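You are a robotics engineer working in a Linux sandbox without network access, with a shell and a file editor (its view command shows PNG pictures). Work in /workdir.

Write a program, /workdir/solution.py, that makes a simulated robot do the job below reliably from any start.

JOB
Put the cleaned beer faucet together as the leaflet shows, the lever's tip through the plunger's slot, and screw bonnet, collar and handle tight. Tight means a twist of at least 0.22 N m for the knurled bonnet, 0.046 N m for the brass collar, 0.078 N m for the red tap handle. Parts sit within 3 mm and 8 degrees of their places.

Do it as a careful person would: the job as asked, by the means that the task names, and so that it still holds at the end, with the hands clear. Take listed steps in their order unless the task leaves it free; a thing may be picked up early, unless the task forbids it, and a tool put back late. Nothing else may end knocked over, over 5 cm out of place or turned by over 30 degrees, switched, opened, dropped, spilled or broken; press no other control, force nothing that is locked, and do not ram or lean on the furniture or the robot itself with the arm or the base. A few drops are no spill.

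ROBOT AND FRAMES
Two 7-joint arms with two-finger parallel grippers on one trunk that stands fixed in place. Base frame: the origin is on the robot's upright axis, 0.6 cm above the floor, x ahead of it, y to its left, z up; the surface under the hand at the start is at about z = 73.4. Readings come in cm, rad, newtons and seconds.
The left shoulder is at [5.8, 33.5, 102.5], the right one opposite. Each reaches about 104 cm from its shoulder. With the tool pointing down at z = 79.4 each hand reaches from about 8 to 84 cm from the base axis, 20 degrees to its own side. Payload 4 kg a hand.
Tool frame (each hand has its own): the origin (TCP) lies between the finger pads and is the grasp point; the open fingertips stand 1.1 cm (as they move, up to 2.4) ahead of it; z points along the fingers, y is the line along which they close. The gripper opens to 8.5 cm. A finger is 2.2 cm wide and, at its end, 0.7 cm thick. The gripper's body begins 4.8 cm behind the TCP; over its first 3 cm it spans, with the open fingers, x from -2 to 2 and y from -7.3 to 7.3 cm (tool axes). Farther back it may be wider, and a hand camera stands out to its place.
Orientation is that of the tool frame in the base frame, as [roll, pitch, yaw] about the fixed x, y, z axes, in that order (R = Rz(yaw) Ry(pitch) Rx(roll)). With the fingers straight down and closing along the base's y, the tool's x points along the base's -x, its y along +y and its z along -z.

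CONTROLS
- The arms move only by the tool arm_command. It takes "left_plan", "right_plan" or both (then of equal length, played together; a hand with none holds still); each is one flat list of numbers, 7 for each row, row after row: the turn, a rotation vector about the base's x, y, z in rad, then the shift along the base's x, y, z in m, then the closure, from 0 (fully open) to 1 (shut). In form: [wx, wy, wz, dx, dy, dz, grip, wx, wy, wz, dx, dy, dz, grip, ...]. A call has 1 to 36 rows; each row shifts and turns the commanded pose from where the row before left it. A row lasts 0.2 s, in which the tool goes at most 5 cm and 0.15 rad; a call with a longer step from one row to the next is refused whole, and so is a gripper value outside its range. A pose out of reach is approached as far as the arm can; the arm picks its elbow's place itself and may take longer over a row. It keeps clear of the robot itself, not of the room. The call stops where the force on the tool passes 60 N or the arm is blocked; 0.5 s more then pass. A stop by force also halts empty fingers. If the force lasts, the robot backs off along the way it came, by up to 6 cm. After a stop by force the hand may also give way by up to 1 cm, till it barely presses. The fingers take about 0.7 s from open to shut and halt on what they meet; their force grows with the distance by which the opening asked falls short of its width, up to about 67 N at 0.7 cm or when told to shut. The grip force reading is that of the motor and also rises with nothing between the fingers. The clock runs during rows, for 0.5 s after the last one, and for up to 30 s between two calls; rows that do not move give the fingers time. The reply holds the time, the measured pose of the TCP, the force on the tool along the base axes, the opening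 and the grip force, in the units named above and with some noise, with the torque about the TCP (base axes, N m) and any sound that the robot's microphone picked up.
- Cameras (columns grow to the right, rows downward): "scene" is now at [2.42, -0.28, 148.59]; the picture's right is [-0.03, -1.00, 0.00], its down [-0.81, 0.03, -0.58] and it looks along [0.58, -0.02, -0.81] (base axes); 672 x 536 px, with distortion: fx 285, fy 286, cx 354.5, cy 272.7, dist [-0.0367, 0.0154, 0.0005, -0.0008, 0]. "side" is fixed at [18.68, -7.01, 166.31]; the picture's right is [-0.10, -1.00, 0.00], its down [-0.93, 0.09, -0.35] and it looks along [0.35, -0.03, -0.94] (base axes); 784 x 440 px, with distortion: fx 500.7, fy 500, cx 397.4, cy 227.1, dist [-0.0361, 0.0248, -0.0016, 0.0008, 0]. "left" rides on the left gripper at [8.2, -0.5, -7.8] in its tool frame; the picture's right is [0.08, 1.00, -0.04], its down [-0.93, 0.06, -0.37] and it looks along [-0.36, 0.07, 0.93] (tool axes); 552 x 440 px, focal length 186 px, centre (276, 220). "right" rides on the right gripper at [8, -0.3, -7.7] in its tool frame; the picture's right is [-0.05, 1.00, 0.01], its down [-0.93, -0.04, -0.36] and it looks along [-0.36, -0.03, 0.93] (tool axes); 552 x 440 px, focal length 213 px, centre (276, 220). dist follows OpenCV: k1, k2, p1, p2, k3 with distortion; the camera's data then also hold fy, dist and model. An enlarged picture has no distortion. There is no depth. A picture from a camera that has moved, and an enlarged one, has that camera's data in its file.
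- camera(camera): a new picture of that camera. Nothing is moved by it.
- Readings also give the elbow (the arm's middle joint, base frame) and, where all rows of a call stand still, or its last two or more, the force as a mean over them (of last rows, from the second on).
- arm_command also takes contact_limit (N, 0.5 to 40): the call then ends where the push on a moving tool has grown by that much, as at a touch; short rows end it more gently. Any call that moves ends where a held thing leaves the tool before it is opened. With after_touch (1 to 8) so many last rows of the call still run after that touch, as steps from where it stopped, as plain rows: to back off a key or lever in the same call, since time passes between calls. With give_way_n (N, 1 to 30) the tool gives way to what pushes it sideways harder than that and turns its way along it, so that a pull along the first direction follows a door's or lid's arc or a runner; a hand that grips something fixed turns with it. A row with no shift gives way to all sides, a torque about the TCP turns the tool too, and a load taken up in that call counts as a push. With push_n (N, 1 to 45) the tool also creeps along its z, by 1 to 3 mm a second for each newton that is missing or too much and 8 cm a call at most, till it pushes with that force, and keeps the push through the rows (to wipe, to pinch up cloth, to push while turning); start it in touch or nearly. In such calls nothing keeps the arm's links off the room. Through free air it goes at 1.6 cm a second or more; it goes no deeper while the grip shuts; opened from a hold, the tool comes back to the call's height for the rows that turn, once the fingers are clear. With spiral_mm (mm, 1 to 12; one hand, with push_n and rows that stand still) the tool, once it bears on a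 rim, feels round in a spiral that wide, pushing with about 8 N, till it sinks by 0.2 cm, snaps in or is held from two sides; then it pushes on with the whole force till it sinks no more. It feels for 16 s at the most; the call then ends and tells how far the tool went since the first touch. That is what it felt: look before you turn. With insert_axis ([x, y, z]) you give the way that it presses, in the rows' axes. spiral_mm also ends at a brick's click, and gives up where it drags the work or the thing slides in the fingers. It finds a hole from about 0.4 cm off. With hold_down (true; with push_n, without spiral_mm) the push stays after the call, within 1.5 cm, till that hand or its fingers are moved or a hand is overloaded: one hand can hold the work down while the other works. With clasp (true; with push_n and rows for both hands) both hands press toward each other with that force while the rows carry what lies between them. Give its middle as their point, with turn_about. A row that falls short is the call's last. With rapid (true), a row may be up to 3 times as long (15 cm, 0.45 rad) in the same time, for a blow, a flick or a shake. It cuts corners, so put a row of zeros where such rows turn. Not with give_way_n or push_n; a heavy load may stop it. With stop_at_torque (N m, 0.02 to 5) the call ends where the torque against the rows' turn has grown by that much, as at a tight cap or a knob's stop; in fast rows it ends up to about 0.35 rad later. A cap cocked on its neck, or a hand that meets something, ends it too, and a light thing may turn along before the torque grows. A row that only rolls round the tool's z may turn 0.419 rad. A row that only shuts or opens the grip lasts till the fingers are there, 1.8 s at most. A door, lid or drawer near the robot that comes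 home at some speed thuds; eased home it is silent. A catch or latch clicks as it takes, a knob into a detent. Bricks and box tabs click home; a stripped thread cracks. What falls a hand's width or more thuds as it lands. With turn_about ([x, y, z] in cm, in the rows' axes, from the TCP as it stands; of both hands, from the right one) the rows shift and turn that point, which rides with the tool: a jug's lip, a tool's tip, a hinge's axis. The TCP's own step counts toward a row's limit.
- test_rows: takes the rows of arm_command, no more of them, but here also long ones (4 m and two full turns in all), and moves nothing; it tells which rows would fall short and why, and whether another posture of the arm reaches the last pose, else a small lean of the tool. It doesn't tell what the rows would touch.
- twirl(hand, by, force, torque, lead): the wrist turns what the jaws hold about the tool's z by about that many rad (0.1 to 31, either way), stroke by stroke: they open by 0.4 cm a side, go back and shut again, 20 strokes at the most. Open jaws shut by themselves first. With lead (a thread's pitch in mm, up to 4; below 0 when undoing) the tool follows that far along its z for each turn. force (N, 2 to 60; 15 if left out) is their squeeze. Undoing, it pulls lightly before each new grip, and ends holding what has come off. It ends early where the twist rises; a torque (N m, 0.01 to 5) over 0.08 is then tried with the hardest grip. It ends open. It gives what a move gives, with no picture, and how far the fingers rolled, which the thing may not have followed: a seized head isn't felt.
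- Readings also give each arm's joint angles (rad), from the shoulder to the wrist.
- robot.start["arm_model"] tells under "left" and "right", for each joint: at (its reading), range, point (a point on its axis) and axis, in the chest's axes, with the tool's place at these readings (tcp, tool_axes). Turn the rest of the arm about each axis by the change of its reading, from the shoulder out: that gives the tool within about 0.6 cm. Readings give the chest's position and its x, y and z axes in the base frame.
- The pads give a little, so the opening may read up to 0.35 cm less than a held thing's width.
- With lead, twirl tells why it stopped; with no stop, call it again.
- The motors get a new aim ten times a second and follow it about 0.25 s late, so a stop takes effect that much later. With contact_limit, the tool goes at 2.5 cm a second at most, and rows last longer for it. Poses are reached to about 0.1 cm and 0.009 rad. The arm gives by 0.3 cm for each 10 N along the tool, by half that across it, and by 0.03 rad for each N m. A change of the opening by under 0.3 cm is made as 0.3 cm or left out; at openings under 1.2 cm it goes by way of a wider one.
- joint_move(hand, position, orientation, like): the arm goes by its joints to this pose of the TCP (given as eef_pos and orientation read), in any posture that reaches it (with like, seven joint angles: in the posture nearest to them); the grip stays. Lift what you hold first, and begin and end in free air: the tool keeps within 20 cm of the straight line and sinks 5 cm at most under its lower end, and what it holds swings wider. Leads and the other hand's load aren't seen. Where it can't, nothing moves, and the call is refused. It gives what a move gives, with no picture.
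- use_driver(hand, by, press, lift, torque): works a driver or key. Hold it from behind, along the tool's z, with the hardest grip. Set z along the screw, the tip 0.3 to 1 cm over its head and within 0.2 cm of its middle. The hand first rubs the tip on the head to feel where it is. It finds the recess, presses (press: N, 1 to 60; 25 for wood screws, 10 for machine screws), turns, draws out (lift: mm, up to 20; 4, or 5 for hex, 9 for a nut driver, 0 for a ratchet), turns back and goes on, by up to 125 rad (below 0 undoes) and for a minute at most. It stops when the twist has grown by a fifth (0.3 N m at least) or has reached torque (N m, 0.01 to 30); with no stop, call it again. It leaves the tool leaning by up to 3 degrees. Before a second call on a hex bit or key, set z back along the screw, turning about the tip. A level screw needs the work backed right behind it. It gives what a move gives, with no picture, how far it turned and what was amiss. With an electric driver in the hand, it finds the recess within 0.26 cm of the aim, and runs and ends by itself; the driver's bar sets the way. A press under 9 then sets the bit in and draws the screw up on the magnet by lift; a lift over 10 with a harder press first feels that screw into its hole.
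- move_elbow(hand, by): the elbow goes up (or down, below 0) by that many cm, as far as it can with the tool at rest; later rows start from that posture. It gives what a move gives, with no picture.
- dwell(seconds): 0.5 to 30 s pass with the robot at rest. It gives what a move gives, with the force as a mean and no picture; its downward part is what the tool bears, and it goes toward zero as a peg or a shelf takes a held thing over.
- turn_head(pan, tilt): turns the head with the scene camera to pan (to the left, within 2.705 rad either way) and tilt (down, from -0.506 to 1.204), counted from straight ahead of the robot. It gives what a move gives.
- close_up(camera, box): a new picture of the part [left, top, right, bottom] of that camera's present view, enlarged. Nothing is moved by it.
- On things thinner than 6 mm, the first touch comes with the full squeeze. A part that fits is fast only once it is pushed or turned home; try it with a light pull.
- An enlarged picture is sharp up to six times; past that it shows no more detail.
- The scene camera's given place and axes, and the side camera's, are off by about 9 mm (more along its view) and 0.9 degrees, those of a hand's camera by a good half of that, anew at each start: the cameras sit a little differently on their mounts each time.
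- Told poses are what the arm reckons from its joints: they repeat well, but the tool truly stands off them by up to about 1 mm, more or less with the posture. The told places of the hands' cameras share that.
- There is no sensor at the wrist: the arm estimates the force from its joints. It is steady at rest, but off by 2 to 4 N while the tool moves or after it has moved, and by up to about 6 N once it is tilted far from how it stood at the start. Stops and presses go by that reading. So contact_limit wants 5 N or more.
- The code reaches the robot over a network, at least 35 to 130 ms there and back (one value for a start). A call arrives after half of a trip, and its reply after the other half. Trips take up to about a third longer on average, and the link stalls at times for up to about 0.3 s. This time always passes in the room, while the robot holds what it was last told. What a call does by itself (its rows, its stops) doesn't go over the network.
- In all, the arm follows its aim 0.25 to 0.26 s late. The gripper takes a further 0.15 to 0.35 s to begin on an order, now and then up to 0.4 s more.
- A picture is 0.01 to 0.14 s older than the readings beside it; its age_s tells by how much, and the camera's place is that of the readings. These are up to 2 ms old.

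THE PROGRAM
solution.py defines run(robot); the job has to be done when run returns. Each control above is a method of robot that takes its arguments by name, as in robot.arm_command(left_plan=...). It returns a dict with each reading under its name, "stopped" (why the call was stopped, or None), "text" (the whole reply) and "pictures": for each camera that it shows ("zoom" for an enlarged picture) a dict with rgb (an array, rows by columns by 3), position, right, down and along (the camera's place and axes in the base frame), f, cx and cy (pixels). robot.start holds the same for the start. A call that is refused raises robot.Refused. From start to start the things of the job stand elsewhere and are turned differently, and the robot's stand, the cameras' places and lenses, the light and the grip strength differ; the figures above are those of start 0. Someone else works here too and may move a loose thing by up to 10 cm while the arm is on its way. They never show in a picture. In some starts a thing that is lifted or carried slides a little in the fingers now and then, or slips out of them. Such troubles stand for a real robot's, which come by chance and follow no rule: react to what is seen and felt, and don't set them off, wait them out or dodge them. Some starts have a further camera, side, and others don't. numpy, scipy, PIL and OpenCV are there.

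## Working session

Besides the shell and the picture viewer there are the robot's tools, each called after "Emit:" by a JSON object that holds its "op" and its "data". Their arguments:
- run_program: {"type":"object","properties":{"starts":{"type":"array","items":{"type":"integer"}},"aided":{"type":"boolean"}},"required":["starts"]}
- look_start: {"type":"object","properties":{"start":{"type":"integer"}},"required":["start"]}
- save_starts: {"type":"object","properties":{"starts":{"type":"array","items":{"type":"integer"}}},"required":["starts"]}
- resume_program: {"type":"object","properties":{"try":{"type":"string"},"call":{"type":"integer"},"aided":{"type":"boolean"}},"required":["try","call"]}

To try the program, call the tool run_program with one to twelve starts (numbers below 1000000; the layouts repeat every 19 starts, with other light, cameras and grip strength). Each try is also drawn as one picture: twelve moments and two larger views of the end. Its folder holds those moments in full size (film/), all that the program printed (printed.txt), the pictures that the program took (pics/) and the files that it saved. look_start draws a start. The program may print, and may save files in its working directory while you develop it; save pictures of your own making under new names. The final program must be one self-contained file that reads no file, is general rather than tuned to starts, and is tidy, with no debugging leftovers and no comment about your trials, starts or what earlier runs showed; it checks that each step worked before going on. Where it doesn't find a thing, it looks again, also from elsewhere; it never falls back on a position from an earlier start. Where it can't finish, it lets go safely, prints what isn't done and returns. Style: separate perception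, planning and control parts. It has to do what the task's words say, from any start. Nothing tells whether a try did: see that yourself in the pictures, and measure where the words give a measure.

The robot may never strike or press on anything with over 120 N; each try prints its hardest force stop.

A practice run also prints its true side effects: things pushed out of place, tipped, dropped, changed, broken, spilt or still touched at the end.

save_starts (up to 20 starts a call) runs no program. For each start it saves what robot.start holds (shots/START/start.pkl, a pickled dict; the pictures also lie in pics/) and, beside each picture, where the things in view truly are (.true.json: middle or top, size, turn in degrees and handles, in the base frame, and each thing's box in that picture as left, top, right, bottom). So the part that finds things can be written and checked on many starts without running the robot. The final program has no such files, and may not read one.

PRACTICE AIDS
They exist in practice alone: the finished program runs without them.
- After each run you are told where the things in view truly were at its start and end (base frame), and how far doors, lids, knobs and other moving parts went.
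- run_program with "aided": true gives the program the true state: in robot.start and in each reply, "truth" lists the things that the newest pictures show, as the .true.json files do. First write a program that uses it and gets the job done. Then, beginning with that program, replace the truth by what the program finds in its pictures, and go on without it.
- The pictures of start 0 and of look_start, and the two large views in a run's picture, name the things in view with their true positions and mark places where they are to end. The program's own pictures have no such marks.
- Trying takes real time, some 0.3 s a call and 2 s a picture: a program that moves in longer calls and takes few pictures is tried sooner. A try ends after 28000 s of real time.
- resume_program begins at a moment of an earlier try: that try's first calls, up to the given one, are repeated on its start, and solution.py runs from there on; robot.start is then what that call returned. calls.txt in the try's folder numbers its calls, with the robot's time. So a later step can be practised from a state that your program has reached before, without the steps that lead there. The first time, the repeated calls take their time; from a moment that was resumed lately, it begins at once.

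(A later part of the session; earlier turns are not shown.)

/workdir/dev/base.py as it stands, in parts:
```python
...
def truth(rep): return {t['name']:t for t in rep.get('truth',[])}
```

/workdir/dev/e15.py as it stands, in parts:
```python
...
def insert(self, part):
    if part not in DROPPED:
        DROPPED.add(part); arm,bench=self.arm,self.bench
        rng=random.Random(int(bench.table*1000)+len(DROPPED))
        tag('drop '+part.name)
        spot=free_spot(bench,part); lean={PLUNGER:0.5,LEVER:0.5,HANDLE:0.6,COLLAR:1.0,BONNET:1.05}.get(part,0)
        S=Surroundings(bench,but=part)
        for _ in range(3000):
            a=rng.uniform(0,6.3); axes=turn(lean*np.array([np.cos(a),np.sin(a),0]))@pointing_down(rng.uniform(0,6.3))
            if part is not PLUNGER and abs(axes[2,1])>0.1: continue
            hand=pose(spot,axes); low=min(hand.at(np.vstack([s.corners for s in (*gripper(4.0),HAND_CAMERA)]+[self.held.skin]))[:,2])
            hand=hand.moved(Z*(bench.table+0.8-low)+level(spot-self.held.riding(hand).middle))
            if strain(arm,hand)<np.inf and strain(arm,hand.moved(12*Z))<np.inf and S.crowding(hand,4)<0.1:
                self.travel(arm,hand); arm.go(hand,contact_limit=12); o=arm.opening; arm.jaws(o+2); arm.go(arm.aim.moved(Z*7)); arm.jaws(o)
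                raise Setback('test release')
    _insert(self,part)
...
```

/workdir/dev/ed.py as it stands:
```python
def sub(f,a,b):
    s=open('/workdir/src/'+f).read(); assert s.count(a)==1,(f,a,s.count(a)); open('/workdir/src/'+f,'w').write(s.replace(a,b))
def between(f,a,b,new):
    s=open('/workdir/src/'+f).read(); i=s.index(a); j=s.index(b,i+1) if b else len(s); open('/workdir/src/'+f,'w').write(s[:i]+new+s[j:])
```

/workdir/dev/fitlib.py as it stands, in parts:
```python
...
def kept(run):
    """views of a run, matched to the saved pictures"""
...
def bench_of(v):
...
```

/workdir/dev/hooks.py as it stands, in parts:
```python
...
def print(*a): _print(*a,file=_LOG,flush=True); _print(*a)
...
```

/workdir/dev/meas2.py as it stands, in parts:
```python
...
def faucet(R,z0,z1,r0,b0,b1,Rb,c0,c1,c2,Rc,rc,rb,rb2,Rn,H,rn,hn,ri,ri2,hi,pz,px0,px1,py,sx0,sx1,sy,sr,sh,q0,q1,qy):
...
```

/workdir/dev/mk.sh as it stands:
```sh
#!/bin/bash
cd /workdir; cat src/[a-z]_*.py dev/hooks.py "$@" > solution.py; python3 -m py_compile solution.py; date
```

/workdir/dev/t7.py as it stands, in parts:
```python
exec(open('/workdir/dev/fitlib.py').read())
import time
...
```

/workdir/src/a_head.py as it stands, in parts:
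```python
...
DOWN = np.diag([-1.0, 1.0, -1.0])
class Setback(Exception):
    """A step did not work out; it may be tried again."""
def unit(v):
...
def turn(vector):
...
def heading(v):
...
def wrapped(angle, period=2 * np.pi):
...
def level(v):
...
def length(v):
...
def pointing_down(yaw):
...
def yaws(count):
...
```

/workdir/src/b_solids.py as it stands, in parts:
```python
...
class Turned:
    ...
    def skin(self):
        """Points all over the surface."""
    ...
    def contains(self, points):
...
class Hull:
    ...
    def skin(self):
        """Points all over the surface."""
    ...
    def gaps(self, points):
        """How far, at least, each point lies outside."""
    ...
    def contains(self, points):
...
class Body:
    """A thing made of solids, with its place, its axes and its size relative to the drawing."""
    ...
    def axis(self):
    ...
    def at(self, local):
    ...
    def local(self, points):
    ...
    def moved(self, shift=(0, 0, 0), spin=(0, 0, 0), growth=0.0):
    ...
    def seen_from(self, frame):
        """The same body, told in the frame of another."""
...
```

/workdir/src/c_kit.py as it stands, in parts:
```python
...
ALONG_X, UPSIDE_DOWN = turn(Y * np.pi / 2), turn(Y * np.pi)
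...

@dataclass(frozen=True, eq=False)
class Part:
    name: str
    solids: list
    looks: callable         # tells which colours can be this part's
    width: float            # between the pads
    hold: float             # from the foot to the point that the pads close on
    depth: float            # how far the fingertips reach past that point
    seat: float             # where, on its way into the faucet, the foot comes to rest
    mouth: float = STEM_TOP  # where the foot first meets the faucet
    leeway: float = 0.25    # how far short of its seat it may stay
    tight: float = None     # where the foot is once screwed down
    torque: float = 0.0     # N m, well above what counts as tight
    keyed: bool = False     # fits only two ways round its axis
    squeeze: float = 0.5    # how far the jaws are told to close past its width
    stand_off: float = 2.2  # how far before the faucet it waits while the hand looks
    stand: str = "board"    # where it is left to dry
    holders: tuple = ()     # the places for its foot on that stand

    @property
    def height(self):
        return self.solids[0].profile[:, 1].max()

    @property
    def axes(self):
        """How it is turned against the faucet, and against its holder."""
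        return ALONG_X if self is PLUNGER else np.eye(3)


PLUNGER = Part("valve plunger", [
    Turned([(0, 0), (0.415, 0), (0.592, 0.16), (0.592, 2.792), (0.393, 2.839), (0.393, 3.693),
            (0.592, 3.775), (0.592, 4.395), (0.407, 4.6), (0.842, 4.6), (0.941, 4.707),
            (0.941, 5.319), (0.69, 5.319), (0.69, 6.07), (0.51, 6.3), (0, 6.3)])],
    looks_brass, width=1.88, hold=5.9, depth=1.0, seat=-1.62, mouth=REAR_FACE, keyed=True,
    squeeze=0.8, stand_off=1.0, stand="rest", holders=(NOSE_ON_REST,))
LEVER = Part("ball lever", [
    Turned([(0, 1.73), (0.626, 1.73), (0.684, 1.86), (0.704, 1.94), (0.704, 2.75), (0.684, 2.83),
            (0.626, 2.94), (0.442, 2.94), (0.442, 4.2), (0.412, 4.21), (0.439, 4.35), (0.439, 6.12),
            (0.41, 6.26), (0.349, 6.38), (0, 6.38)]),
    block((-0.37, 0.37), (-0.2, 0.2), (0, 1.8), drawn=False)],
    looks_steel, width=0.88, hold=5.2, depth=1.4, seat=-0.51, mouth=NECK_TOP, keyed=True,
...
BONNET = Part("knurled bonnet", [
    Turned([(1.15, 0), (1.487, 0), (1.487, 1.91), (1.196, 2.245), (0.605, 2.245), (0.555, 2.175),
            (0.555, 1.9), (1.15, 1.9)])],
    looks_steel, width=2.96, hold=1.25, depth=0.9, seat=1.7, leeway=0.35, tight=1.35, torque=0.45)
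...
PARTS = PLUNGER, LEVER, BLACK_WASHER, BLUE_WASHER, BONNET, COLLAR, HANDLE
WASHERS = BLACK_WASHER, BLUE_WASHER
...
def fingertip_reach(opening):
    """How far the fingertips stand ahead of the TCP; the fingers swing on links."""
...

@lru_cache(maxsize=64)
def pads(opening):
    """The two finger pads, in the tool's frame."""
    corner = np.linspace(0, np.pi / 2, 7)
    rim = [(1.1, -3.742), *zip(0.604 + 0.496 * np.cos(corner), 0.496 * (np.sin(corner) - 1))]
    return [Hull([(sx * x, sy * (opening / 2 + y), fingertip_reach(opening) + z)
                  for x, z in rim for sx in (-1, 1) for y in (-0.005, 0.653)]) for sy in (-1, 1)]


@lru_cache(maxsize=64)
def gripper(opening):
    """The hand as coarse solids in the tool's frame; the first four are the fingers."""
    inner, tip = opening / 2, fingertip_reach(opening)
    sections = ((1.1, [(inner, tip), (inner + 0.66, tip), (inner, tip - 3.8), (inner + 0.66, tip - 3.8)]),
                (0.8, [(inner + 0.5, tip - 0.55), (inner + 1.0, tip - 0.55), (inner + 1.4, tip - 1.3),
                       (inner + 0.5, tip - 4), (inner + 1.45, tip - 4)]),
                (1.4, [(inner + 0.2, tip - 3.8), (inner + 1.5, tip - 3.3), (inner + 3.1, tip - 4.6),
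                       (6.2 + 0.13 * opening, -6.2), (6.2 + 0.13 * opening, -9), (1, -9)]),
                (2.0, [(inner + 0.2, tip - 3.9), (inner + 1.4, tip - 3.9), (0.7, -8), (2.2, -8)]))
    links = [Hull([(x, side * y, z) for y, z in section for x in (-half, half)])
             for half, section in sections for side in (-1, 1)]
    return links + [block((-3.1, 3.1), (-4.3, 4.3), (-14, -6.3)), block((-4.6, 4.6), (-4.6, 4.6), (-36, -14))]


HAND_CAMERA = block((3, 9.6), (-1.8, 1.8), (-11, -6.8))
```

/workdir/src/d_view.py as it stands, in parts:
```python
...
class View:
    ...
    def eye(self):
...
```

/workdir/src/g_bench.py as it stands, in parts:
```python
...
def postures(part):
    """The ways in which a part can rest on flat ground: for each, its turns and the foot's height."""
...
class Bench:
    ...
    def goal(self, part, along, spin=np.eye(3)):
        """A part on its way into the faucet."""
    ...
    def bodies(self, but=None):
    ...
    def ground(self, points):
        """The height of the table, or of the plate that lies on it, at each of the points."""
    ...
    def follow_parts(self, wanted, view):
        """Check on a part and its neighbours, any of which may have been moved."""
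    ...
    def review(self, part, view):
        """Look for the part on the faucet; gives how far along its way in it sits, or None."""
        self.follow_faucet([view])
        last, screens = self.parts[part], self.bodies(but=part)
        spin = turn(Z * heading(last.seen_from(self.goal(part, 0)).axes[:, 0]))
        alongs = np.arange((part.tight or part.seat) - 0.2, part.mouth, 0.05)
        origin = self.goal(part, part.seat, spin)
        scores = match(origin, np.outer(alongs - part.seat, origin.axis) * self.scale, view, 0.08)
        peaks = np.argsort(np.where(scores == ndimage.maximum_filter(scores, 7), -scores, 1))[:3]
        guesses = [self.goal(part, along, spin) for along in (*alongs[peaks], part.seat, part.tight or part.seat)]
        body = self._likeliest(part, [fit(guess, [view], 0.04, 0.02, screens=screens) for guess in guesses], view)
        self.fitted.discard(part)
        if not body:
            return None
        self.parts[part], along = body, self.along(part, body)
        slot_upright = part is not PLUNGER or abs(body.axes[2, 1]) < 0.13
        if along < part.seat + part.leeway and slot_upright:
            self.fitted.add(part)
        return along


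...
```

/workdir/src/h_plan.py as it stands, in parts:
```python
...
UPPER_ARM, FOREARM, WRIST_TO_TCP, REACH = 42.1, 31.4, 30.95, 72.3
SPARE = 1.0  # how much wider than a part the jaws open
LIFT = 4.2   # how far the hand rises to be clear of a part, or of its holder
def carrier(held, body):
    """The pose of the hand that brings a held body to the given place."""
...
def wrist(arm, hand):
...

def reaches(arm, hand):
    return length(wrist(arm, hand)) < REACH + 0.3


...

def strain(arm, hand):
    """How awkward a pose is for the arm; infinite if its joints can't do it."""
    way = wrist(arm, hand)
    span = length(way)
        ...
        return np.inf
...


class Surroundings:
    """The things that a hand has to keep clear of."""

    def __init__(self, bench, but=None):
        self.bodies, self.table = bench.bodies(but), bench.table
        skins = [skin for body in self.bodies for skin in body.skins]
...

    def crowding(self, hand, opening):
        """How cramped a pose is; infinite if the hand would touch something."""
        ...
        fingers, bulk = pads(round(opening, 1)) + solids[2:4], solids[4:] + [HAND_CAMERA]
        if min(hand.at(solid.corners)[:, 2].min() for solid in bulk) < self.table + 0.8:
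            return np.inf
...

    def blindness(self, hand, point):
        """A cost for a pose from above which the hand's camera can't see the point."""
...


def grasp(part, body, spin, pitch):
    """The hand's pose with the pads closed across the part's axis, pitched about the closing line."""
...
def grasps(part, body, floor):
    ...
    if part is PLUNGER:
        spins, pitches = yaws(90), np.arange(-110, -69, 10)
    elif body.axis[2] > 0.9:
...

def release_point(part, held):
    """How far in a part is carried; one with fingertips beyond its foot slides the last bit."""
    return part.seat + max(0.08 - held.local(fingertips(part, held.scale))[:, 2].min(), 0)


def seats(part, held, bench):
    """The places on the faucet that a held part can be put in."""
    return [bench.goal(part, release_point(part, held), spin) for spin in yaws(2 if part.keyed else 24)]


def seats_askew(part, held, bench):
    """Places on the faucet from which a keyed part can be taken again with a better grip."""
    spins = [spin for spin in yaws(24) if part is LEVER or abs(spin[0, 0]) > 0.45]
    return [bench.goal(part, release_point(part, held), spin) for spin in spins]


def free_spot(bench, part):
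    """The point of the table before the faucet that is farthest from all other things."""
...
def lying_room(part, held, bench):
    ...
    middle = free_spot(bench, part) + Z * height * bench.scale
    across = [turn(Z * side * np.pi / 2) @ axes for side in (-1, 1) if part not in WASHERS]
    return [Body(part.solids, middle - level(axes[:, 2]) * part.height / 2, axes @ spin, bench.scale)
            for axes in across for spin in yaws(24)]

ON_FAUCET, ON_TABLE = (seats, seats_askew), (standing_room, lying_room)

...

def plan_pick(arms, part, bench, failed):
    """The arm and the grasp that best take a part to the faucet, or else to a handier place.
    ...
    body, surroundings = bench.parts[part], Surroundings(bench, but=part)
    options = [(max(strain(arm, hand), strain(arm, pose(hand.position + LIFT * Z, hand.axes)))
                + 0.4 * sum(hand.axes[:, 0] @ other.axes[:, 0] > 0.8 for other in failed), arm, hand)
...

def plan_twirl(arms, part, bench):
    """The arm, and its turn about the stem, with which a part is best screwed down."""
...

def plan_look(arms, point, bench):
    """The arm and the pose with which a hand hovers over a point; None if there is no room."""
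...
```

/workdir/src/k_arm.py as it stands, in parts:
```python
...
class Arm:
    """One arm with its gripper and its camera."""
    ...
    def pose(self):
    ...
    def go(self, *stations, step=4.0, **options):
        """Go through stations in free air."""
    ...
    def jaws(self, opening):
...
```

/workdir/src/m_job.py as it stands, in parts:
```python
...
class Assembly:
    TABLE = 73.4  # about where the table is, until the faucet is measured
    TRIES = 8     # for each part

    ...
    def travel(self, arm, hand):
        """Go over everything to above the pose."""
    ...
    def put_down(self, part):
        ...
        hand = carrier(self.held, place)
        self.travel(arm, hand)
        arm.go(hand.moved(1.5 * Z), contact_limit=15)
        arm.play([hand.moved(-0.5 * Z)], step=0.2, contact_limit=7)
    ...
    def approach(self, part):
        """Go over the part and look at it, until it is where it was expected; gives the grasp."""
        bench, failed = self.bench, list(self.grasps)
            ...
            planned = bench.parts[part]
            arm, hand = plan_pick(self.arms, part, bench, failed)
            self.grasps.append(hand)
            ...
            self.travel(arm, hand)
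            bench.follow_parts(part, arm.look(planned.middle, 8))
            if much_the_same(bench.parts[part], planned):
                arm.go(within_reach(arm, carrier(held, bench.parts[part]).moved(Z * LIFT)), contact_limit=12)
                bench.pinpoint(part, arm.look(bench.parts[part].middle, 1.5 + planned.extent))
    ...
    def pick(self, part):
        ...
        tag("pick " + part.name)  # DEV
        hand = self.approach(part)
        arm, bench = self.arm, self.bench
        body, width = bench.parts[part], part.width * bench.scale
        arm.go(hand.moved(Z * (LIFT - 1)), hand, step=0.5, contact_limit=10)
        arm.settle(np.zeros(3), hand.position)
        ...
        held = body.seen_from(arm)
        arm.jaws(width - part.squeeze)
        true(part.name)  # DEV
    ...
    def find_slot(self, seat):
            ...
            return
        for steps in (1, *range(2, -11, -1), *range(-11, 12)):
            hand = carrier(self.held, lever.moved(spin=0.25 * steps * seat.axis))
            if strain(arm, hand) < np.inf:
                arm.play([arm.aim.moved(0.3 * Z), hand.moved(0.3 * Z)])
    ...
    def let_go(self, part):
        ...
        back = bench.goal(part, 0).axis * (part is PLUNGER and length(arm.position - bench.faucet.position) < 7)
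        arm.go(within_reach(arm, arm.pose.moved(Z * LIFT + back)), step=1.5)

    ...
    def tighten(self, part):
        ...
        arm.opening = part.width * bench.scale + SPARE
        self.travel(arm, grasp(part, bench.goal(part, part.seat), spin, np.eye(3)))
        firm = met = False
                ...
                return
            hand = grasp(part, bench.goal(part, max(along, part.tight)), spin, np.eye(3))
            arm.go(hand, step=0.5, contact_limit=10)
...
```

```bash
cd /workdir && n=$(grep -n "along valve plunger None" runs/022_start0/log.txt | head -1 | cut -d: -f1); dev/lg.sh 022_start0 $((n+7)) $((n+175)) "plunger|rest" | grep -v "^ \[.*w2.[89]" | sed 's/stops so far: 1//' | head -62
```

```text
 along plunger -0.41
 TRUE plunger ([57.1, -15.7, 81.0], -89.0, 56, [79.4, 82.6])
## pick plunger cpu 66
 plan plunger seats 3.49 right [0.00 0.34 0. -1.57]
 FIT plunger [57.25 -12.69 81.13] z [-0.01 -0.99 -0.06] sup0.70 0.7 0.68 ERR[0.12 -0.13 -0.06]
 FIT plunger [57.30 -12.55 81.13] z [-0.01 -1. -0.00] sup0.59 0.59 0.72 ERR[0.17 -0. 0.12]
 FIT plunger [57.15 -12.71 81.13] z [0.00 -0.99 -0.06] sup0.73 0.73 0.6 ERR[0.07 -0.15 -0.06]
 FIT plunger [57.14 -12.72 81.22] z [0.00 -0.99 -0.08] sup0.67 0.67 0.61 ERR[0.06 -0.15 -0.04]
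 [228.8] r n3 d[0. 0. 0.] p[57.63 -18.67 82.03] lean[0.06 0.35] yaw-1.55 f[-0.3 -0.5 1.5] w1.84 g58.1 
 TRUE plunger ([57.1, -15.7, 81.0], -90.0, 57, [79.4, 82.6])
 [231.3] r n10 d[0.08 -4.35 -0.02] cl20 p[57.7 -23.02 82.03] lean[0.06 0.35] yaw-1.55 f[-0.5 0.1 1.5] w1.84 g58.0 
## insert plunger cpu 67
 [233.0] r n5 d[-4.27 0.03 5.32] p[53.35 -23.01 87.31] lean[0.00 0.09] yaw-1.56 f[3.2 -1.1 -0.6] w1.84 g57.7 
 [234.3] r n3 d[3.98 0.04 -4.87] p[57.39 -22.97 82.45] lean[0.00 0.09] yaw-1.56 f[-0.8 0.5 -0.8] w1.84 g58.4 
 roll 12.00 0.74
 TRUE plunger ([57.1, -20.1, 81.0], -89.0, 40, [79.4, 82.5])
 FIT plunger [57.17 -17.02 80.80] z [0.01 -0.99 0.06] sup0.00 ERR[0.13 -0.06 0.01]
 [236.8] r n5 d[-4.06 -0.22 4.97] p[53.22 -23.22 87.48] lean[0.07 0.04] yaw-1.56 f[2. -1.6 -2.7] w1.84 g57.5 
 [238.2] r n3 d[4. 0.04 -4.97] p[57.24 -23.11 82.42] lean[0.07 0.04] yaw-1.56 f[0.8 -1.5 -0.8] w1.84 g58.2 
 roll -2.0 0.74
 TRUE plunger ([57.1, -20.1, 81.1], -89.0, 37, [79.8, 82.4])
 FIT plunger [57.14 -17.06 81.17] z [0.00 -1. -0.00] sup0.00 ERR[0.07 -0.11 0.07]
 [240.1] r n2 d[-0.03 0.59 0.01] cl12 p[57.26 -22.52 82.48] lean[0.07 0.04] yaw-1.56 f[1.5 -2.5 -2.] w1.84 g58.1 
 [244.9] r n21 d[-0.05 5.3 0.] cl8 p[57.31 -17.43 82.45] lean[0.07 0.04] yaw-1.56 f[0.1 -6.1 -1.] w1.84 g57.6 
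 at [0.00 -0.08 -0.01]
 at [0.00 -0.08 -0.01]
 FIT plunger [57.17 -11.34 81.14] z [0.01 -1. -0.00] sup0.55 0.55 0.73 ERR[0.11 -0.09 0.12]
 FIT plunger [57.17 -11.34 81.14] z [0.01 -1. -0.00] sup0.55 0.55 0.73 ERR[0.11 -0.09 0.12]
 along plunger -1.62
 TRUE plunger ([57.1, -14.4, 81.0], -89.0, 34, [79.7, 82.3])
Setback with the plunger: it isn't seen to sit right.
## recover plunger cpu 69
 FIT plunger [57.13 -11.27 81.19] z [0.01 -1. 0.] sup0.70 0.7 0.88 ERR[0.07 -0.02 0.19]
 FIT plunger [57.13 -11.31 81.19] z [0.01 -1. -0.00] sup0.54 0.54 0.84 ERR[0.07 -0.06 0.17]
 along plunger -1.67
 TRUE plunger ([57.1, -14.4, 81.0], -89.0, 34, [79.7, 82.3])
## pick plunger cpu 70
 plan plunger seats 3.42 right [-0.00 0.38 0. -1.56]
 FIT plunger [57.66 -10.55 81.19] z [0.00 -1. 0.] sup0.27 0.27 0.51 ERR[0.59 0.7 0.19]
 FIT plunger [57.65 -10.48 81.16] z [0.00 -1. -0.01] sup0.25 0.25 0.46 ERR[0.58 0.77 0.11]
 FIT plunger [61.07 -12.32 74.63] z [-0.99 0.00 0.07] sup0.06 0.13 0.18 ERR[0.84 2.1 -6.12]
 FIT plunger [56.09 -13.72 74.63] z [-0.00 0.99 0.07] sup0.01 0.03 0.2 ERR[-1.01 3.81 -6.12]
Setback with the plunger: the valve plunger isn't where it was.
## recover plunger cpu 71
 FIT plunger [57.12 -11.21 81.20] z [0.01 -1. 0.00] sup0.82 0.82 0.85 ERR[0.06 0.04 0.22]
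 FIT plunger [57.12 -11.30 81.19] z [0.01 -1. -0.00] sup0.53 0.53 0.85 ERR[0.06 -0.05 0.18]
 along plunger -1.71
 TRUE plunger ([57.1, -14.4, 81.0], -89.0, 34, [79.7, 82.3])
## pick plunger cpu 72
 plan plunger seats 3.85 right [-0.00 0.31 0. -1.56]
 FIT plunger [57.06 -9.82 81.20] z [-0.06 -0.99 0.00] sup0.45 0.65 0.28 ERR[-0.24 1.43 0.22]
 FIT plunger [57.07 -9.82 81.20] z [-0.06 -0.99 0.01] sup0.39 0.57 0.28 ERR[-0.22 1.43 0.24]
 FIT plunger [60.70 -17.43 74.64] z [-0.99 0.01 0.07] sup0.00 0.0 0.07 ERR[0.47 -2.98 -6.11]
 FIT plunger [60.62 -18.99 74.] z [-0.99 0.02 0.07] sup0.00 0.0 0.89 ERR[0.39 -4.53 -6.76]
Setback with the plunger: there is no way to take the valve plunger.
## recover plunger cpu 75
 FIT plunger [57.14 -11.27 81.22] z [0.01 -1. -0.00] sup0.61 0.61 0.88 ERR[0.08 -0.02 0.22]
 FIT plunger [57.14 -11.31 81.22] z [0.01 -1. -0.00] sup0.54 0.54 0.84 ERR[0.08 -0.06 0.2]
 along plunger -1.67
 TRUE plunger ([57.1, -14.4, 81.0], -89.0, 34, [79.7, 82.3])
## pick plunger cpu 76
 plan plunger seats 4.22 right [-0.00 0.38 0. -1.56]
```

```bash
cd /workdir && python3 - <<'E'
exec(open('/workdir/dev/ed.py').read())
between('h_plan.py','def strain(arm, hand):','class Surroundings','''def backed_off(hand, by=LIFT):
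    """The pose raised in the plane of the pads, so that they slide past what lies between them."""
    closing = hand.axes[:, 1]
    return pose(hand.position + by * unit(Z - closing * closing[2]), hand.axes)


def strain(arm, hand):
    """How awkward a pose is for the arm; infinite if its joints can't do it."""
    way, lean = wrist(arm, hand), np.arccos(np.clip(-hand.axis[2], -1, 1))
    span = length(way)
    if not 32 < span < REACH or lean > 1:
        return np.inf
    way = way / span
    dip = np.arccos((span ** 2 + FOREARM ** 2 - UPPER_ARM ** 2) / (2 * span * FOREARM))
    forearm = (way * np.cos(dip) - unit(Z - way * way[2]) * np.sin(dip)) @ hand.axes
    bend, roll = np.arccos(forearm[2]), arm.sign * heading(-forearm) % (2 * np.pi)
    elbow_ahead = (span * way - FOREARM * hand.axes @ forearm) @ unit(level(way))
    margin = min(bend - 0.42, 1.98 - bend, roll - 0.35, 5.25 - roll, (elbow_ahead - 3) / 30, (REACH - span) / 6)
    if margin < 0:
        return np.inf
    return 2 * lean + 0.04 * (roll - 2) ** 2 + 0.08 * max(span - 69, 0) + 12 * max(0.1 - margin, 0)


''')
sub('h_plan.py','spins, pitches = yaws(90), np.arange(-110, -69, 10)','spins, pitches = yaws(90), np.outer((-1, 1), range(70, 111, 10)).ravel()')
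between('h_plan.py','def seats(part, held, bench):','def free_spot','''def seats(part, held, bench):
    """The places on the faucet that a held part can be put in."""
    if part is PLUNGER:  # only with its nose toward the hand's camera
        spins = [spin @ turn(Z * roll) for spin in yaws(2) for roll in (0, -0.16, 0.16) if held.axis[0] < 0]
    else:
        spins = yaws(24)
    return [bench.goal(part, release_point(part, held), spin) for spin in spins]


''')
sub('h_plan.py','''    across = [turn(Z * side * np.pi / 2) @ axes for side in (-1, 1) if part not in WASHERS]
''','''    across = [bench.faucet.axes @ spin @ axes for spin in yaws(1 if part is PLUNGER else 2) if part not in WASHERS]
''')
between('h_plan.py','ON_FAUCET, ON_TABLE =','def plan_pick','''ON_FAUCET, ON_TABLE = (seats,), (standing_room, lying_room)


def skew(part, place, bench):
    """How far the plunger's slot, or the lever's blade, is turned from the way it has to go."""
    if part is PLUNGER:
        return abs(wrapped(heading(place.axes[2]), np.pi))
    return abs(wrapped(heading(place.seen_from(bench.faucet).axes[:, 0]), np.pi)) * (part is LEVER)


def best_place(arm, part, held, places, surroundings, bound=np.inf):
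    """The cost and the place at which a held part is best let go of, if under the bound."""
    options = []
    for place in places:
        hand, askew = carrier(held, place), 4 * skew(part, place, surroundings.bench)
        cost = strain(arm, hand)
        if cost + askew < bound:
            back = place.axis * (part.mouth + part.stand_off - part.seat) * place.scale
            options.append((askew + max(cost, strain(arm, pose(hand.position + back, hand.axes))), place, hand))
    best = bound, None
    for cost, place, hand in sorted(options, key=lambda option: option[0]):
        if cost >= best[0]:
            break
        cost += surroundings.crowding(hand.moved(0.5 * place.axis), part.width * place.scale + SPARE) / 4
        if cost < best[0]:
            best = cost, place
    return best


def plan_placing(arm, part, held, bench, kinds):
    """The best place for a held part, of the first kind that the arm can get to; or None."""
    surroundings = Surroundings(bench, but=part)
    places = (best_place(arm, part, held, kind(part, held, bench), surroundings)[1] for kind in kinds)
    return next(filter(None, places), None)


''')
sub('h_plan.py','self.bodies, self.table = bench.bodies(but), bench.table','self.bench, self.bodies = bench, bench.bodies(but)')
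sub('h_plan.py','< self.table + 0.8','< self.bench.table + 0.8')
sub('h_plan.py','strain(arm, pose(hand.position + LIFT * Z, hand.axes)))','strain(arm, backed_off(hand)))')
sub('g_bench.py','''        slot_upright = part is not PLUNGER or abs(body.axes[2, 1]) < 0.13
        if along < part.seat + part.leeway and slot_upright:''','''        if along < part.seat + part.leeway:''')
sub('m_job.py','''            self.travel(arm, hand)
            bench.follow_parts''','''            self.travel(arm, backed_off(hand))
            bench.follow_parts''')
sub('m_job.py','carrier(held, bench.parts[part]).moved(Z * LIFT))','backed_off(carrier(held, bench.parts[part])))')
sub('m_job.py','arm.go(hand.moved(Z * (LIFT - 1)), hand,','arm.go(backed_off(hand, LIFT - 1), hand,')
sub('m_job.py','arm.pose.moved(Z * LIFT + back))','backed_off(arm.pose).moved(back))')
sub('m_job.py','''        for steps in (1, *range(2, -11, -1), *range(-11, 12)):''','''        surroundings = Surroundings(self.bench, but=LEVER)
        for steps in (1, *range(2, -11, -1), *range(-11, 12)):''')
sub('m_job.py','if strain(arm, hand) < np.inf:','if strain(arm, hand) + surroundings.crowding(hand, arm.width) < np.inf:')
sub('m_job.py','TRIES = 8     #','TRIES = 10    #')
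E
cat > dev/t8.py <<'E'
# planning sweep: parts lying about in every direction
exec(open('/workdir/dev/fitlib.py').read())
import time,collections
LAST=[]
def note(*a): LAST[:]=a
class A:
    def __init__(s,side): s.side=side; s.sign=1 if side=='left' else -1; s.shoulder=np.array([5.8,33.5*s.sign,102.5])
    _split=Arm._split
arms=[A('left'),A('right')]
rng=np.random.default_rng(1)
for r in sys.argv[1:]:
    V=kept(r); v=[v for v in V if v.tag=='pick valve plunger'][0]
    for part in PARTS:
        b=bench_of(v)
        for p in PARTS[:PARTS.index(part)]: b.parts[p]=b.goal(p,p.tight or p.seat); b.fitted.add(p)
        for p in PARTS[PARTS.index(part)+1:]:
            c=v.truth[p.name]['centre']
            if length(b.parts[p].at(Z*p.height/2)-c)>1: b.parts[p]=Body(p.solids,np.array(c)-Z*p.height/2*b.scale,scale=b.scale)
        for turns,h in postures(part):
            out=[]; t0=time.time()
            for k in range(10):
                while True:
                    axes=turn(Z*rng.uniform(0,6.3))@turns[0]@turn(Z*rng.uniform(0,6.3)*(part is PLUNGER))
                    p=b.faucet.position+rng.uniform((-12,-20,0),(10,25,0)); p[2]=b.ground(p+axes[:,2]*part.height/2)+h*b.scale
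                    body=Body(part.solids,p,axes,b.scale)
                    if not any(o.contains(body.skin+.05*Z).any() for o in b.bodies(part)) and b.stands['leaflet'].local(body.skin)[:,1].max()<0: break
                b.parts[part]=body
                try: plan_pick(arms,part,b,[]); out.append('%s%.0f'%(dict(seats='S',standing_room='u',lying_room='l')[LAST[2]],LAST[3]))
                except Setback: out.append('--')
            print(r,part.name[-12:],'z%.0f'%turns[0][2,2],*out,'%.1fs'%((time.time()-t0)/10),flush=True)
E
export OMP_NUM_THREADS=1; (python3 dev/t8.py 022_start0 > tmp/a.txt 2>&1 &  python3 dev/t8.py 021_start8 > tmp/b.txt 2>&1; wait); cat tmp/a.txt tmp/b.txt
```

```text
022_start0 alve plunger z0 S1 l2 -- S1 -- S3 S3 S1 S3 -- 0.2s
022_start0 ball lever z1 S0 S0 S0 S0 S0 S0 -- S0 S0 S0 0.5s
022_start0 ball lever z-0 S4 S3 S4 S5 l0 S4 -- S4 l1 l2 0.1s
022_start0  ball washer z1 S5 S2 S1 S0 S0 S0 S0 S0 S0 S0 0.7s
022_start0 ction washer z1 S1 S1 S0 S0 S0 S0 S0 S0 S1 S0 0.8s
022_start0 urled bonnet z1 S0 S0 S5 S0 S1 S0 S0 S0 S0 S0 0.5s
022_start0 urled bonnet z0 -- -- S3 -- S3 S4 S4 S6 l2 l2 0.2s
022_start0 urled bonnet z-1 -- -- -- -- -- -- l6 -- -- -- 0.2s
022_start0 brass collar z1 S0 S0 S0 S1 S1 S3 S0 S0 S0 S0 0.4s
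022_start0 brass collar z0 l1 S3 S4 S6 -- S4 l0 S4 S3 S3 0.1s
022_start0 d tap handle z1 S0 S0 S0 S0 S0 S0 S1 S0 S0 S0 0.2s
022_start0 d tap handle z0 -- S3 -- S3 S3 S3 l1 l1 S3 S8 0.2s
021_start8 alve plunger z0 l3 -- S3 -- S3 S1 S4 l7 l6 l4 0.2s
021_start8 ball lever z1 -- S2 S0 S0 S0 S0 S0 S0 S0 -- 0.8s
021_start8 ball lever z-0 -- -- S3 -- S3 S4 S3 S4 S5 S3 0.1s
021_start8  ball washer z1 S0 S0 S1 S1 S1 S2 S1 -- S1 S1 1.1s
021_start8 ction washer z1 S0 S1 S1 S0 S0 -- -- S0 S1 S2 1.3s
021_start8 urled bonnet z1 S2 S1 S0 S2 S0 S0 S1 S1 S0 S0 0.6s
021_start8 urled bonnet z0 S3 S3 S4 -- S4 -- S3 S5 l1 S3 0.2s
021_start8 urled bonnet z-1 l5 -- l6 l5 -- -- -- -- -- -- 0.3s
021_start8 brass collar z1 -- S0 S1 S0 S1 S0 -- S0 S1 S0 1.1s
021_start8 brass collar z0 -- S5 -- -- l1 S5 S5 l0 -- -- 0.1s
021_start8 d tap handle z1 S2 S0 S1 S0 S0 S1 S0 S0 S0 S0 0.3s
021_start8 d tap handle z0 S3 -- l1 S4 S3 S3 l1 S4 S3 l7 0.2s
```

```bash
cd /workdir && python3 - <<'E'
exec(open('/workdir/dev/ed.py').read())
between('h_plan.py','def grasp(part, body, spin, pitch):','def release_point','''@dataclass
class Grasp:
    hand: Body    # the tool's pose
    width: float  # between the pads, once they have closed
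    cost: float


@lru_cache(maxsize=64)
def fingertips(*openings):
    return np.vstack([pad.corners for opening in openings for pad in pads(round(opening, 1))])


def thickness(held):
    """How far apart the pads are when they hold a body so."""
    x, y, z = held.skin.T
    return 2 * abs(y[(abs(x) < 1.05) & (z < 2.4)]).max(initial=0)


def hand_at(part, body, hold, axes, width):
    """The pose in which the pads close on a point of the part's axis."""
    return pose(body.at(Z * hold) + axes[:, 2] * (part.depth * body.scale - fingertip_reach(width)), axes)


def proper_holds(part, body):
    """The holds with which a part is best put on: place along it, the tool's axes, width."""
    if part is PLUNGER:
        spins, pitches = yaws(90), np.arange(-110, -69, 10)
    elif abs(body.axis[2]) > 0.9:
        spins, pitches = yaws(24), np.arange(-24, 25, 4)
    else:
        spins, pitches = [turn(Z * heading(body.axes[2])) @ spin for spin in yaws(2)], np.arange(-55, 56, 5)
    for pitch in turn(np.outer(np.radians(pitches), Y)):
        for spin in spins:
            yield part.hold, body.axes @ spin @ pitch @ DOWN, part.width * body.scale


def makeshift_holds(part, body):
    """Other holds, with which a part can at least be lifted out of an awkward place."""
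    solid, bearing = part.solids[0], heading(body.axis)
    if abs(body.axis[2]) > 0.9:
        holds = [(part.hold, yaw) for yaw in np.arange(24) * np.pi / 12]
    else:
        holds = [(hold, bearing + flip) for hold in np.arange(solid.bottom + 0.5, part.height) for flip in (0, np.pi)]
        holds += [(part.height / 2, bearing + side * np.pi / 2) for side in (-1, 1)]
    for hold, yaw in holds:
        for pitch in np.radians(np.arange(-54, 55, 9)):
            axes = pointing_down(yaw) @ turn(Y * pitch)
            yield hold, axes, thickness(body.seen_from(hand_at(part, body, hold, axes, part.width)))


def grasps(part, body, holds, bench):
    """The holds as grasps, with the fingertips raised off the ground and shifted where that helps."""
    for hold, axes, width in holds(part, body):
        if axes[2, 2] > -0.55 or width + SPARE > 8.5:
            continue
        target, tips = body.at(Z * hold), fingertips(round(width, 1), round(width + SPARE, 1))
        height = target[2] - bench.ground(target)
        for shift in (0, -0.4, 0.4, -0.8, 0.8) if height < 0.8 or holds is makeshift_holds else (0,):
            hand = pose(hand_at(part, body, hold, axes, width).position + shift * unit(level(axes[:, 0])), axes)
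            rise = max((bench.ground(hand.at(tips)) + 0.12 - hand.at(tips)[:, 2]).max(), 0)
            hand.position[2] += rise
            cover = -pads(0)[1].gaps(hand.local(target) * [1, 0, 1] + 0.32 * Y)
            if cover > min(0.1, height - 0.17) and (rise < 0.15 or abs(axes[2, 1]) < 0.04):
                yield Grasp(hand, width, 0.4 * abs(shift) + 0.05 * abs(hold - part.height / 2) - 2 * (cover - 0.33))


''')
sub('h_plan.py','fingertips(part, held.scale)','fingertips(part.width)')
sub('h_plan.py','''ON_FAUCET, ON_TABLE = (seats,), (standing_room, lying_room)
''','''def upside_down_room(part, held, bench):
    """Places on the table for a bonnet that can't be turned over where it lies."""
    foot = free_spot(bench, part) + Z * part.height * bench.scale
    return [Body(part.solids, foot, spin @ UPSIDE_DOWN, bench.scale) for spin in yaws(24) if part is BONNET]


ON_FAUCET, ON_TABLE = (seats,), (standing_room, lying_room, upside_down_room)
''')
sub('h_plan.py','''surroundings.crowding(hand.moved(0.5 * place.axis), part.width * place.scale + SPARE) / 4''','''surroundings.crowding(hand.moved(0.5 * place.axis), thickness(held) + SPARE) / 4''')
between('h_plan.py','''    options = [(max(strain(arm, hand), strain(arm, backed_off''','''def plan_twirl''','''
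    @lru_cache
    def options(holds):
        found = [(grasp.cost + max(strain(arm, grasp.hand), strain(arm, backed_off(grasp.hand)))
                  + 0.4 * sum(grasp.hand.axes[:, 0] @ hand.axes[:, 0] > 0.8 for hand in failed), arm, grasp)
                 for grasp in grasps(part, body, holds, bench) for arm in arms]
        return sorted(found, key=lambda option: option[0])

    @lru_cache(maxsize=None)
    def hindrance(hand, width):
        cost = surroundings.crowding(hand, width + SPARE)
        return cost + (cost < np.inf and surroundings.blindness(hand, body.at(Z * part.hold)))

    for holds, kind in ((proper_holds, seats), *((makeshift_holds, kind) for kind in ON_FAUCET + ON_TABLE)):
        best = np.inf, None, None
        for cost, arm, grasp in options(holds):
            if cost >= best[0]:
                break
            cost += hindrance(grasp.hand, grasp.width)
            if cost < best[0]:
                held = body.seen_from(grasp.hand)
                more, place = best_place(arm, part, held, kind(part, held, bench), surroundings, best[0] - cost)
                if place:
                    best = cost + more, arm, grasp
        if best[1]:
            note("plan", part.name, kind.__name__, best[0], best[1].side, best[1]._split(best[2].hand, 2.7), holds.__name__, best[2].width)  # DEV
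            return best[1:]
    raise Setback(f"there is no way to take the {part.name}")


''')
between('h_plan.py','def plan_twirl','def plan_look','''def twirling_pose(part, bench, along, spin):
    body = bench.goal(part, along, spin)
    return hand_at(part, body, part.hold, body.axes @ DOWN, part.width * bench.scale)


def plan_twirl(arms, part, bench):
    """The arm, and its turn about the stem, with which a part is best screwed down."""
    def cost(option):
        arm, spin = option
        hand = twirling_pose(part, bench, part.seat + 1, spin)
        return strain(arm, hand) + 0.005 * length(hand.position - arm.position)

    best = min(((arm, spin) for arm in arms for spin in yaws(24)), key=cost)
    if cost(best) == np.inf:
        raise Setback(f"no hand reaches the {part.name} from above")
    return best


''')
sub('m_job.py','grasp(part, bench.goal(part, part.seat), spin, np.eye(3))','twirling_pose(part, bench, part.seat, spin)')
sub('m_job.py','grasp(part, bench.goal(part, max(along, part.tight)), spin, np.eye(3))','twirling_pose(part, bench, max(along, part.tight), spin)')
between('m_job.py','''            arm, hand = plan_pick(''','''            bench.follow_parts(''','''            arm, grasp = plan_pick(self.arms, part, bench, failed)
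            self.grasps.append(grasp.hand)
            held, arm.opening = planned.seen_from(grasp.hand), grasp.width + SPARE
            self.travel(arm, backed_off(grasp.hand))
''')
sub('m_job.py','''reaches(arm, hand):
                    return hand''','''reaches(arm, hand):
                    return hand, grasp.width''')
sub('m_job.py','''        hand = self.approach(part)
        arm, bench = self.arm, self.bench
        body, width = bench.parts[part], part.width * bench.scale
''','''        hand, width = self.approach(part)
        arm, bench, body = self.arm, self.bench, self.bench.parts[part]
''')
sub('m_job.py','until it is where it was expected; gives the grasp.','until it is where it was expected; gives pose and width.')
sub('m_job.py','arm.jaws(width - part.squeeze)','arm.jaws(max(width - part.squeeze, 0))')
s=open('/workdir/dev/t8.py').read()
s=s.replace("lying_room='l')[LAST[2]],LAST[3]))","lying_room='l',upside_down_room='d')[LAST[2]].replace('S','S' if LAST[6][0]=='p' else 'm'),LAST[3]))").replace("except Setback: out.append('--')","except Setback: out.append('--'); FAIL.append((part.name,np.round(b.faucet.local(body.middle)[:2],1),np.round(b.stands['leaflet'].local(body.middle)[1],1),np.round(b.stands['board'].local(body.middle)[:2],1)))").replace("rng=np.random","FAIL=[]; rng=np.random")+"for f in FAIL: print(*f)\n"
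open('/workdir/dev/t8.py','w').write(s)
E
export OMP_NUM_THREADS=1; (timeout 550 python3 dev/t8.py 022_start0 > tmp/a.txt 2>&1 &  timeout 550 python3 dev/t8.py 021_start8 > tmp/b.txt 2>&1; wait); cat tmp/a.txt tmp/b.txt | sed 's/02._start//'
```

```text
0 alve plunger z0 S1 l2 l4 S1 S5 S3 S4 S1 S3 S3 0.7s
0 ball lever z1 S0 S0 S0 S0 S0 S0 m4 S0 S0 S0 0.8s
0 ball lever z-0 S4 S3 S4 S5 l0 S4 l1 S4 l0 l1 0.8s
0  ball washer z1 S6 S2 S2 S1 S1 S1 S1 S1 S1 S1 0.8s
0 ction washer z1 S1 S1 S1 S1 S1 S1 S1 S1 S1 S1 0.7s
0 urled bonnet z1 S0 S0 S5 S0 S1 S0 S0 S0 S0 S0 0.5s
0 urled bonnet z0 l2 m6 S3 m5 S3 S4 S4 S6 l1 m6 0.8s
0 urled bonnet z-1 l3 l4 l3 l4 l3 l4 l5 l4 l3 l3 7.0s
0 brass collar z1 S0 S0 S0 S1 S1 S2 S0 S0 S0 S0 0.6s
0 brass collar z0 m4 S3 S4 S6 l1 S4 l0 S4 S3 S3 0.2s
0 d tap handle z1 S0 S1 S0 S0 S0 S0 S2 S0 S0 S0 0.2s
0 d tap handle z0 S4 S3 l0 S3 S3 S3 m4 l0 S3 S8 0.8s
8 alve plunger z0 l3 l7 S3 l7 S3 S2 S4 l7 l5 l4 1.4s
8 ball lever z1 -- S2 S0 S0 S0 S0 S1 S0 S0 -- 1.2s
8 ball lever z-0 m5 l1 S3 l3 S3 S4 S4 S4 S5 S3 0.5s
8  ball washer z1 S0 S1 S1 S1 S1 S2 S2 m6 S1 S1 1.1s
8 ction washer z1 S1 S2 S2 S1 S1 m11 m6 S1 S1 S2 1.0s
8 urled bonnet z1 S2 S1 S0 S2 S0 S0 S1 S1 S0 S0 0.6s
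8 urled bonnet z0 S3 S3 S4 m5 S4 l6 S3 S5 l1 S3 0.3s
8 urled bonnet z-1 l4 l3 l6 l4 l3 l3 l3 l3 l3 l3 6.5s
8 brass collar z1 m8 S0 S1 S0 S1 S0 -- S0 S1 S0 2.4s
8 brass collar z0 l1 S5 -- l6 l1 S5 S5 l0 l1 l1 0.4s
8 d tap handle z1 S2 S0 S1 S0 S0 S1 S0 S0 S0 S0 0.3s
8 d tap handle z0 S3 l0 m4 S4 S3 S3 l0 S4 S3 S7 1.0s
ball lever [2.9 1.5] -5.8 [25.1  6.9]
ball lever [2.9 1.7] -5.6 [25.1  7.1]
brass collar [0.7 1.9] -5.4 [22.9  7.4]
brass collar [2.8 5.9] -1.1 [25.2 11.2]
```

```bash
cd /workdir && sed -i 's/COLLAR:1.0,BONNET:1.05/COLLAR:0.98,BONNET:0.98/' dev/e15.py && dev/mk.sh dev/e15.py
```

```text
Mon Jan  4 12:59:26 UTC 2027
```

Emit:
{"op": "run_program", "data": {"starts": [0], "aided": true}}

```text
start 0: the program ran to its end; ended at 1459 s after 755 calls; force stops 0; side effects: none; picture: runs/023_start0/film.png
truly, at the start (base frame, cm): valve plunger middle [59.7, -33.6, 75.8], turned -103.0 degrees; ball lever middle [54.0, 7.2, 77.5], turned -69.0 degrees; black ball washer middle [48.8, 5.1, 75.4], turned -57.0 degrees; blue friction washer middle [46.8, 10.1, 75.3], turned -65.0 degrees; knurled bonnet middle [46.1, 14.1, 75.3], turned -115.0 degrees; brass collar middle [50.4, 13.4, 74.6], turned 43.0 degrees; red tap handle middle [49.7, 18.8, 78.2], turned 97.0 degrees; plunger rest middle [59.9, -32.7, 74.5], turned -103.0 degrees; drying board middle [49.4, 11.2, 74.7], turned -69.0 degrees; faucet leaflet middle [82.7, -1.8, 87.2], turned -78.0 degrees
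truly, at the end (base frame, cm): valve plunger middle [57.1, -14.4, 81.0], turned -89.0 degrees; ball lever middle [57.1, -12.9, 83.8], turned 89.0 degrees; black ball washer middle [57.1, -12.9, 83.7], turned 154.0 degrees; blue friction washer middle [54.7, -12.5, 74.1], turned 71.0 degrees; knurled bonnet middle [46.1, 14.1, 75.3], turned -115.0 degrees; brass collar middle [50.4, 13.4, 74.6], turned 43.0 degrees; red tap handle middle [49.7, 18.8, 78.2], turned 97.0 degrees; white spacer middle [48.6, -56.9, 75.2], turned -56.0 degrees; white spacer middle [48.2, -67.5, 75.2], turned -89.0 degrees; rubber bumper middle [46.1, -76.1, 74.3], turned -89.0 degrees; scrap tray middle [58.8, -63.7, 74.7], turned -56.0 degrees; rubber bumper middle [54.1, -75.9, 74.3], turned -89.0 degrees; black rod grip middle [64.1, -75.8, 76.9], turned -89.0 degrees; plunger rest middle [59.9, -32.7, 74.5], turned -103.0 degrees
n't be put on as it is held.
Setback with the ball lever: test release.
Setback with the ball lever: stopped in row 25 (right hand): the held thing left the tool; the commanded pose is now the measured one.
Setback with the ball lever: it has left the fingers.
Setback with the black ball washer: test release.
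Setback with the black ball washer: the right hand fell short of its goal.
Setback with the black ball washer: stopped in row 5 (right hand): the held thing left the tool; the commanded pose is now the measured one.
Setback with the black ball washer: stopped in row 11 (right hand): the held thing left the tool; the commanded pose is now the measured one.
Setback with the black ball washer: stopped in row 9 (left hand): the held thing left the tool; the commanded pose is now the measured one.
Setback with the black ball washer: the left hand fell short of its goal.
Setback with the black ball washer: the right hand fell short of its goal.
Setback with the black ball washer: stopped in row 4 (right hand): the held thing left the tool; the commanded pose is now the measured one.
Setback with the black ball washer: it doesn't go home.
Setback with the blue friction washer: test release.
Setback with the blue friction washer: the jaws closed to 1.4 cm, not to 1.9.
Setback with the blue friction washer: the jaws closed to 1.4 cm, not to 1.9.
Setback with the blue friction washer: the jaws closed to 1.4 cm, not to 1.9.
Setback with the blue friction washer: stopped in row 1 (right hand): the held thing left the tool; the commanded pose is now the measured one.
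Setback with the blue friction washer: stopped in row 10 (right hand): the held thing left the tool; the commanded pose is now the measured one.
Setback with the blue friction washer: stopped in row 5 (right hand): the held thing left the tool; the commanded pose is now the measured one.
Setback with the blue friction washer: the blue friction washer isn't where it was.
Setback with the blue friction washer: stopped in row 3 (right hand): the force on the tool changed by as much as was asked; the commanded pose now lies on the row's line, as far along as the tool got.
Setback with the blue friction washer: stopped in row 3 (left hand): the force on the tool changed by as much as was asked; the commanded pose now lies on the row's line, as far along as the tool got.
Stopped: the blue friction washer didn't go on in 10 tries. Not done: blue friction washer, knurled bonnet, brass collar, red tap handle.
```

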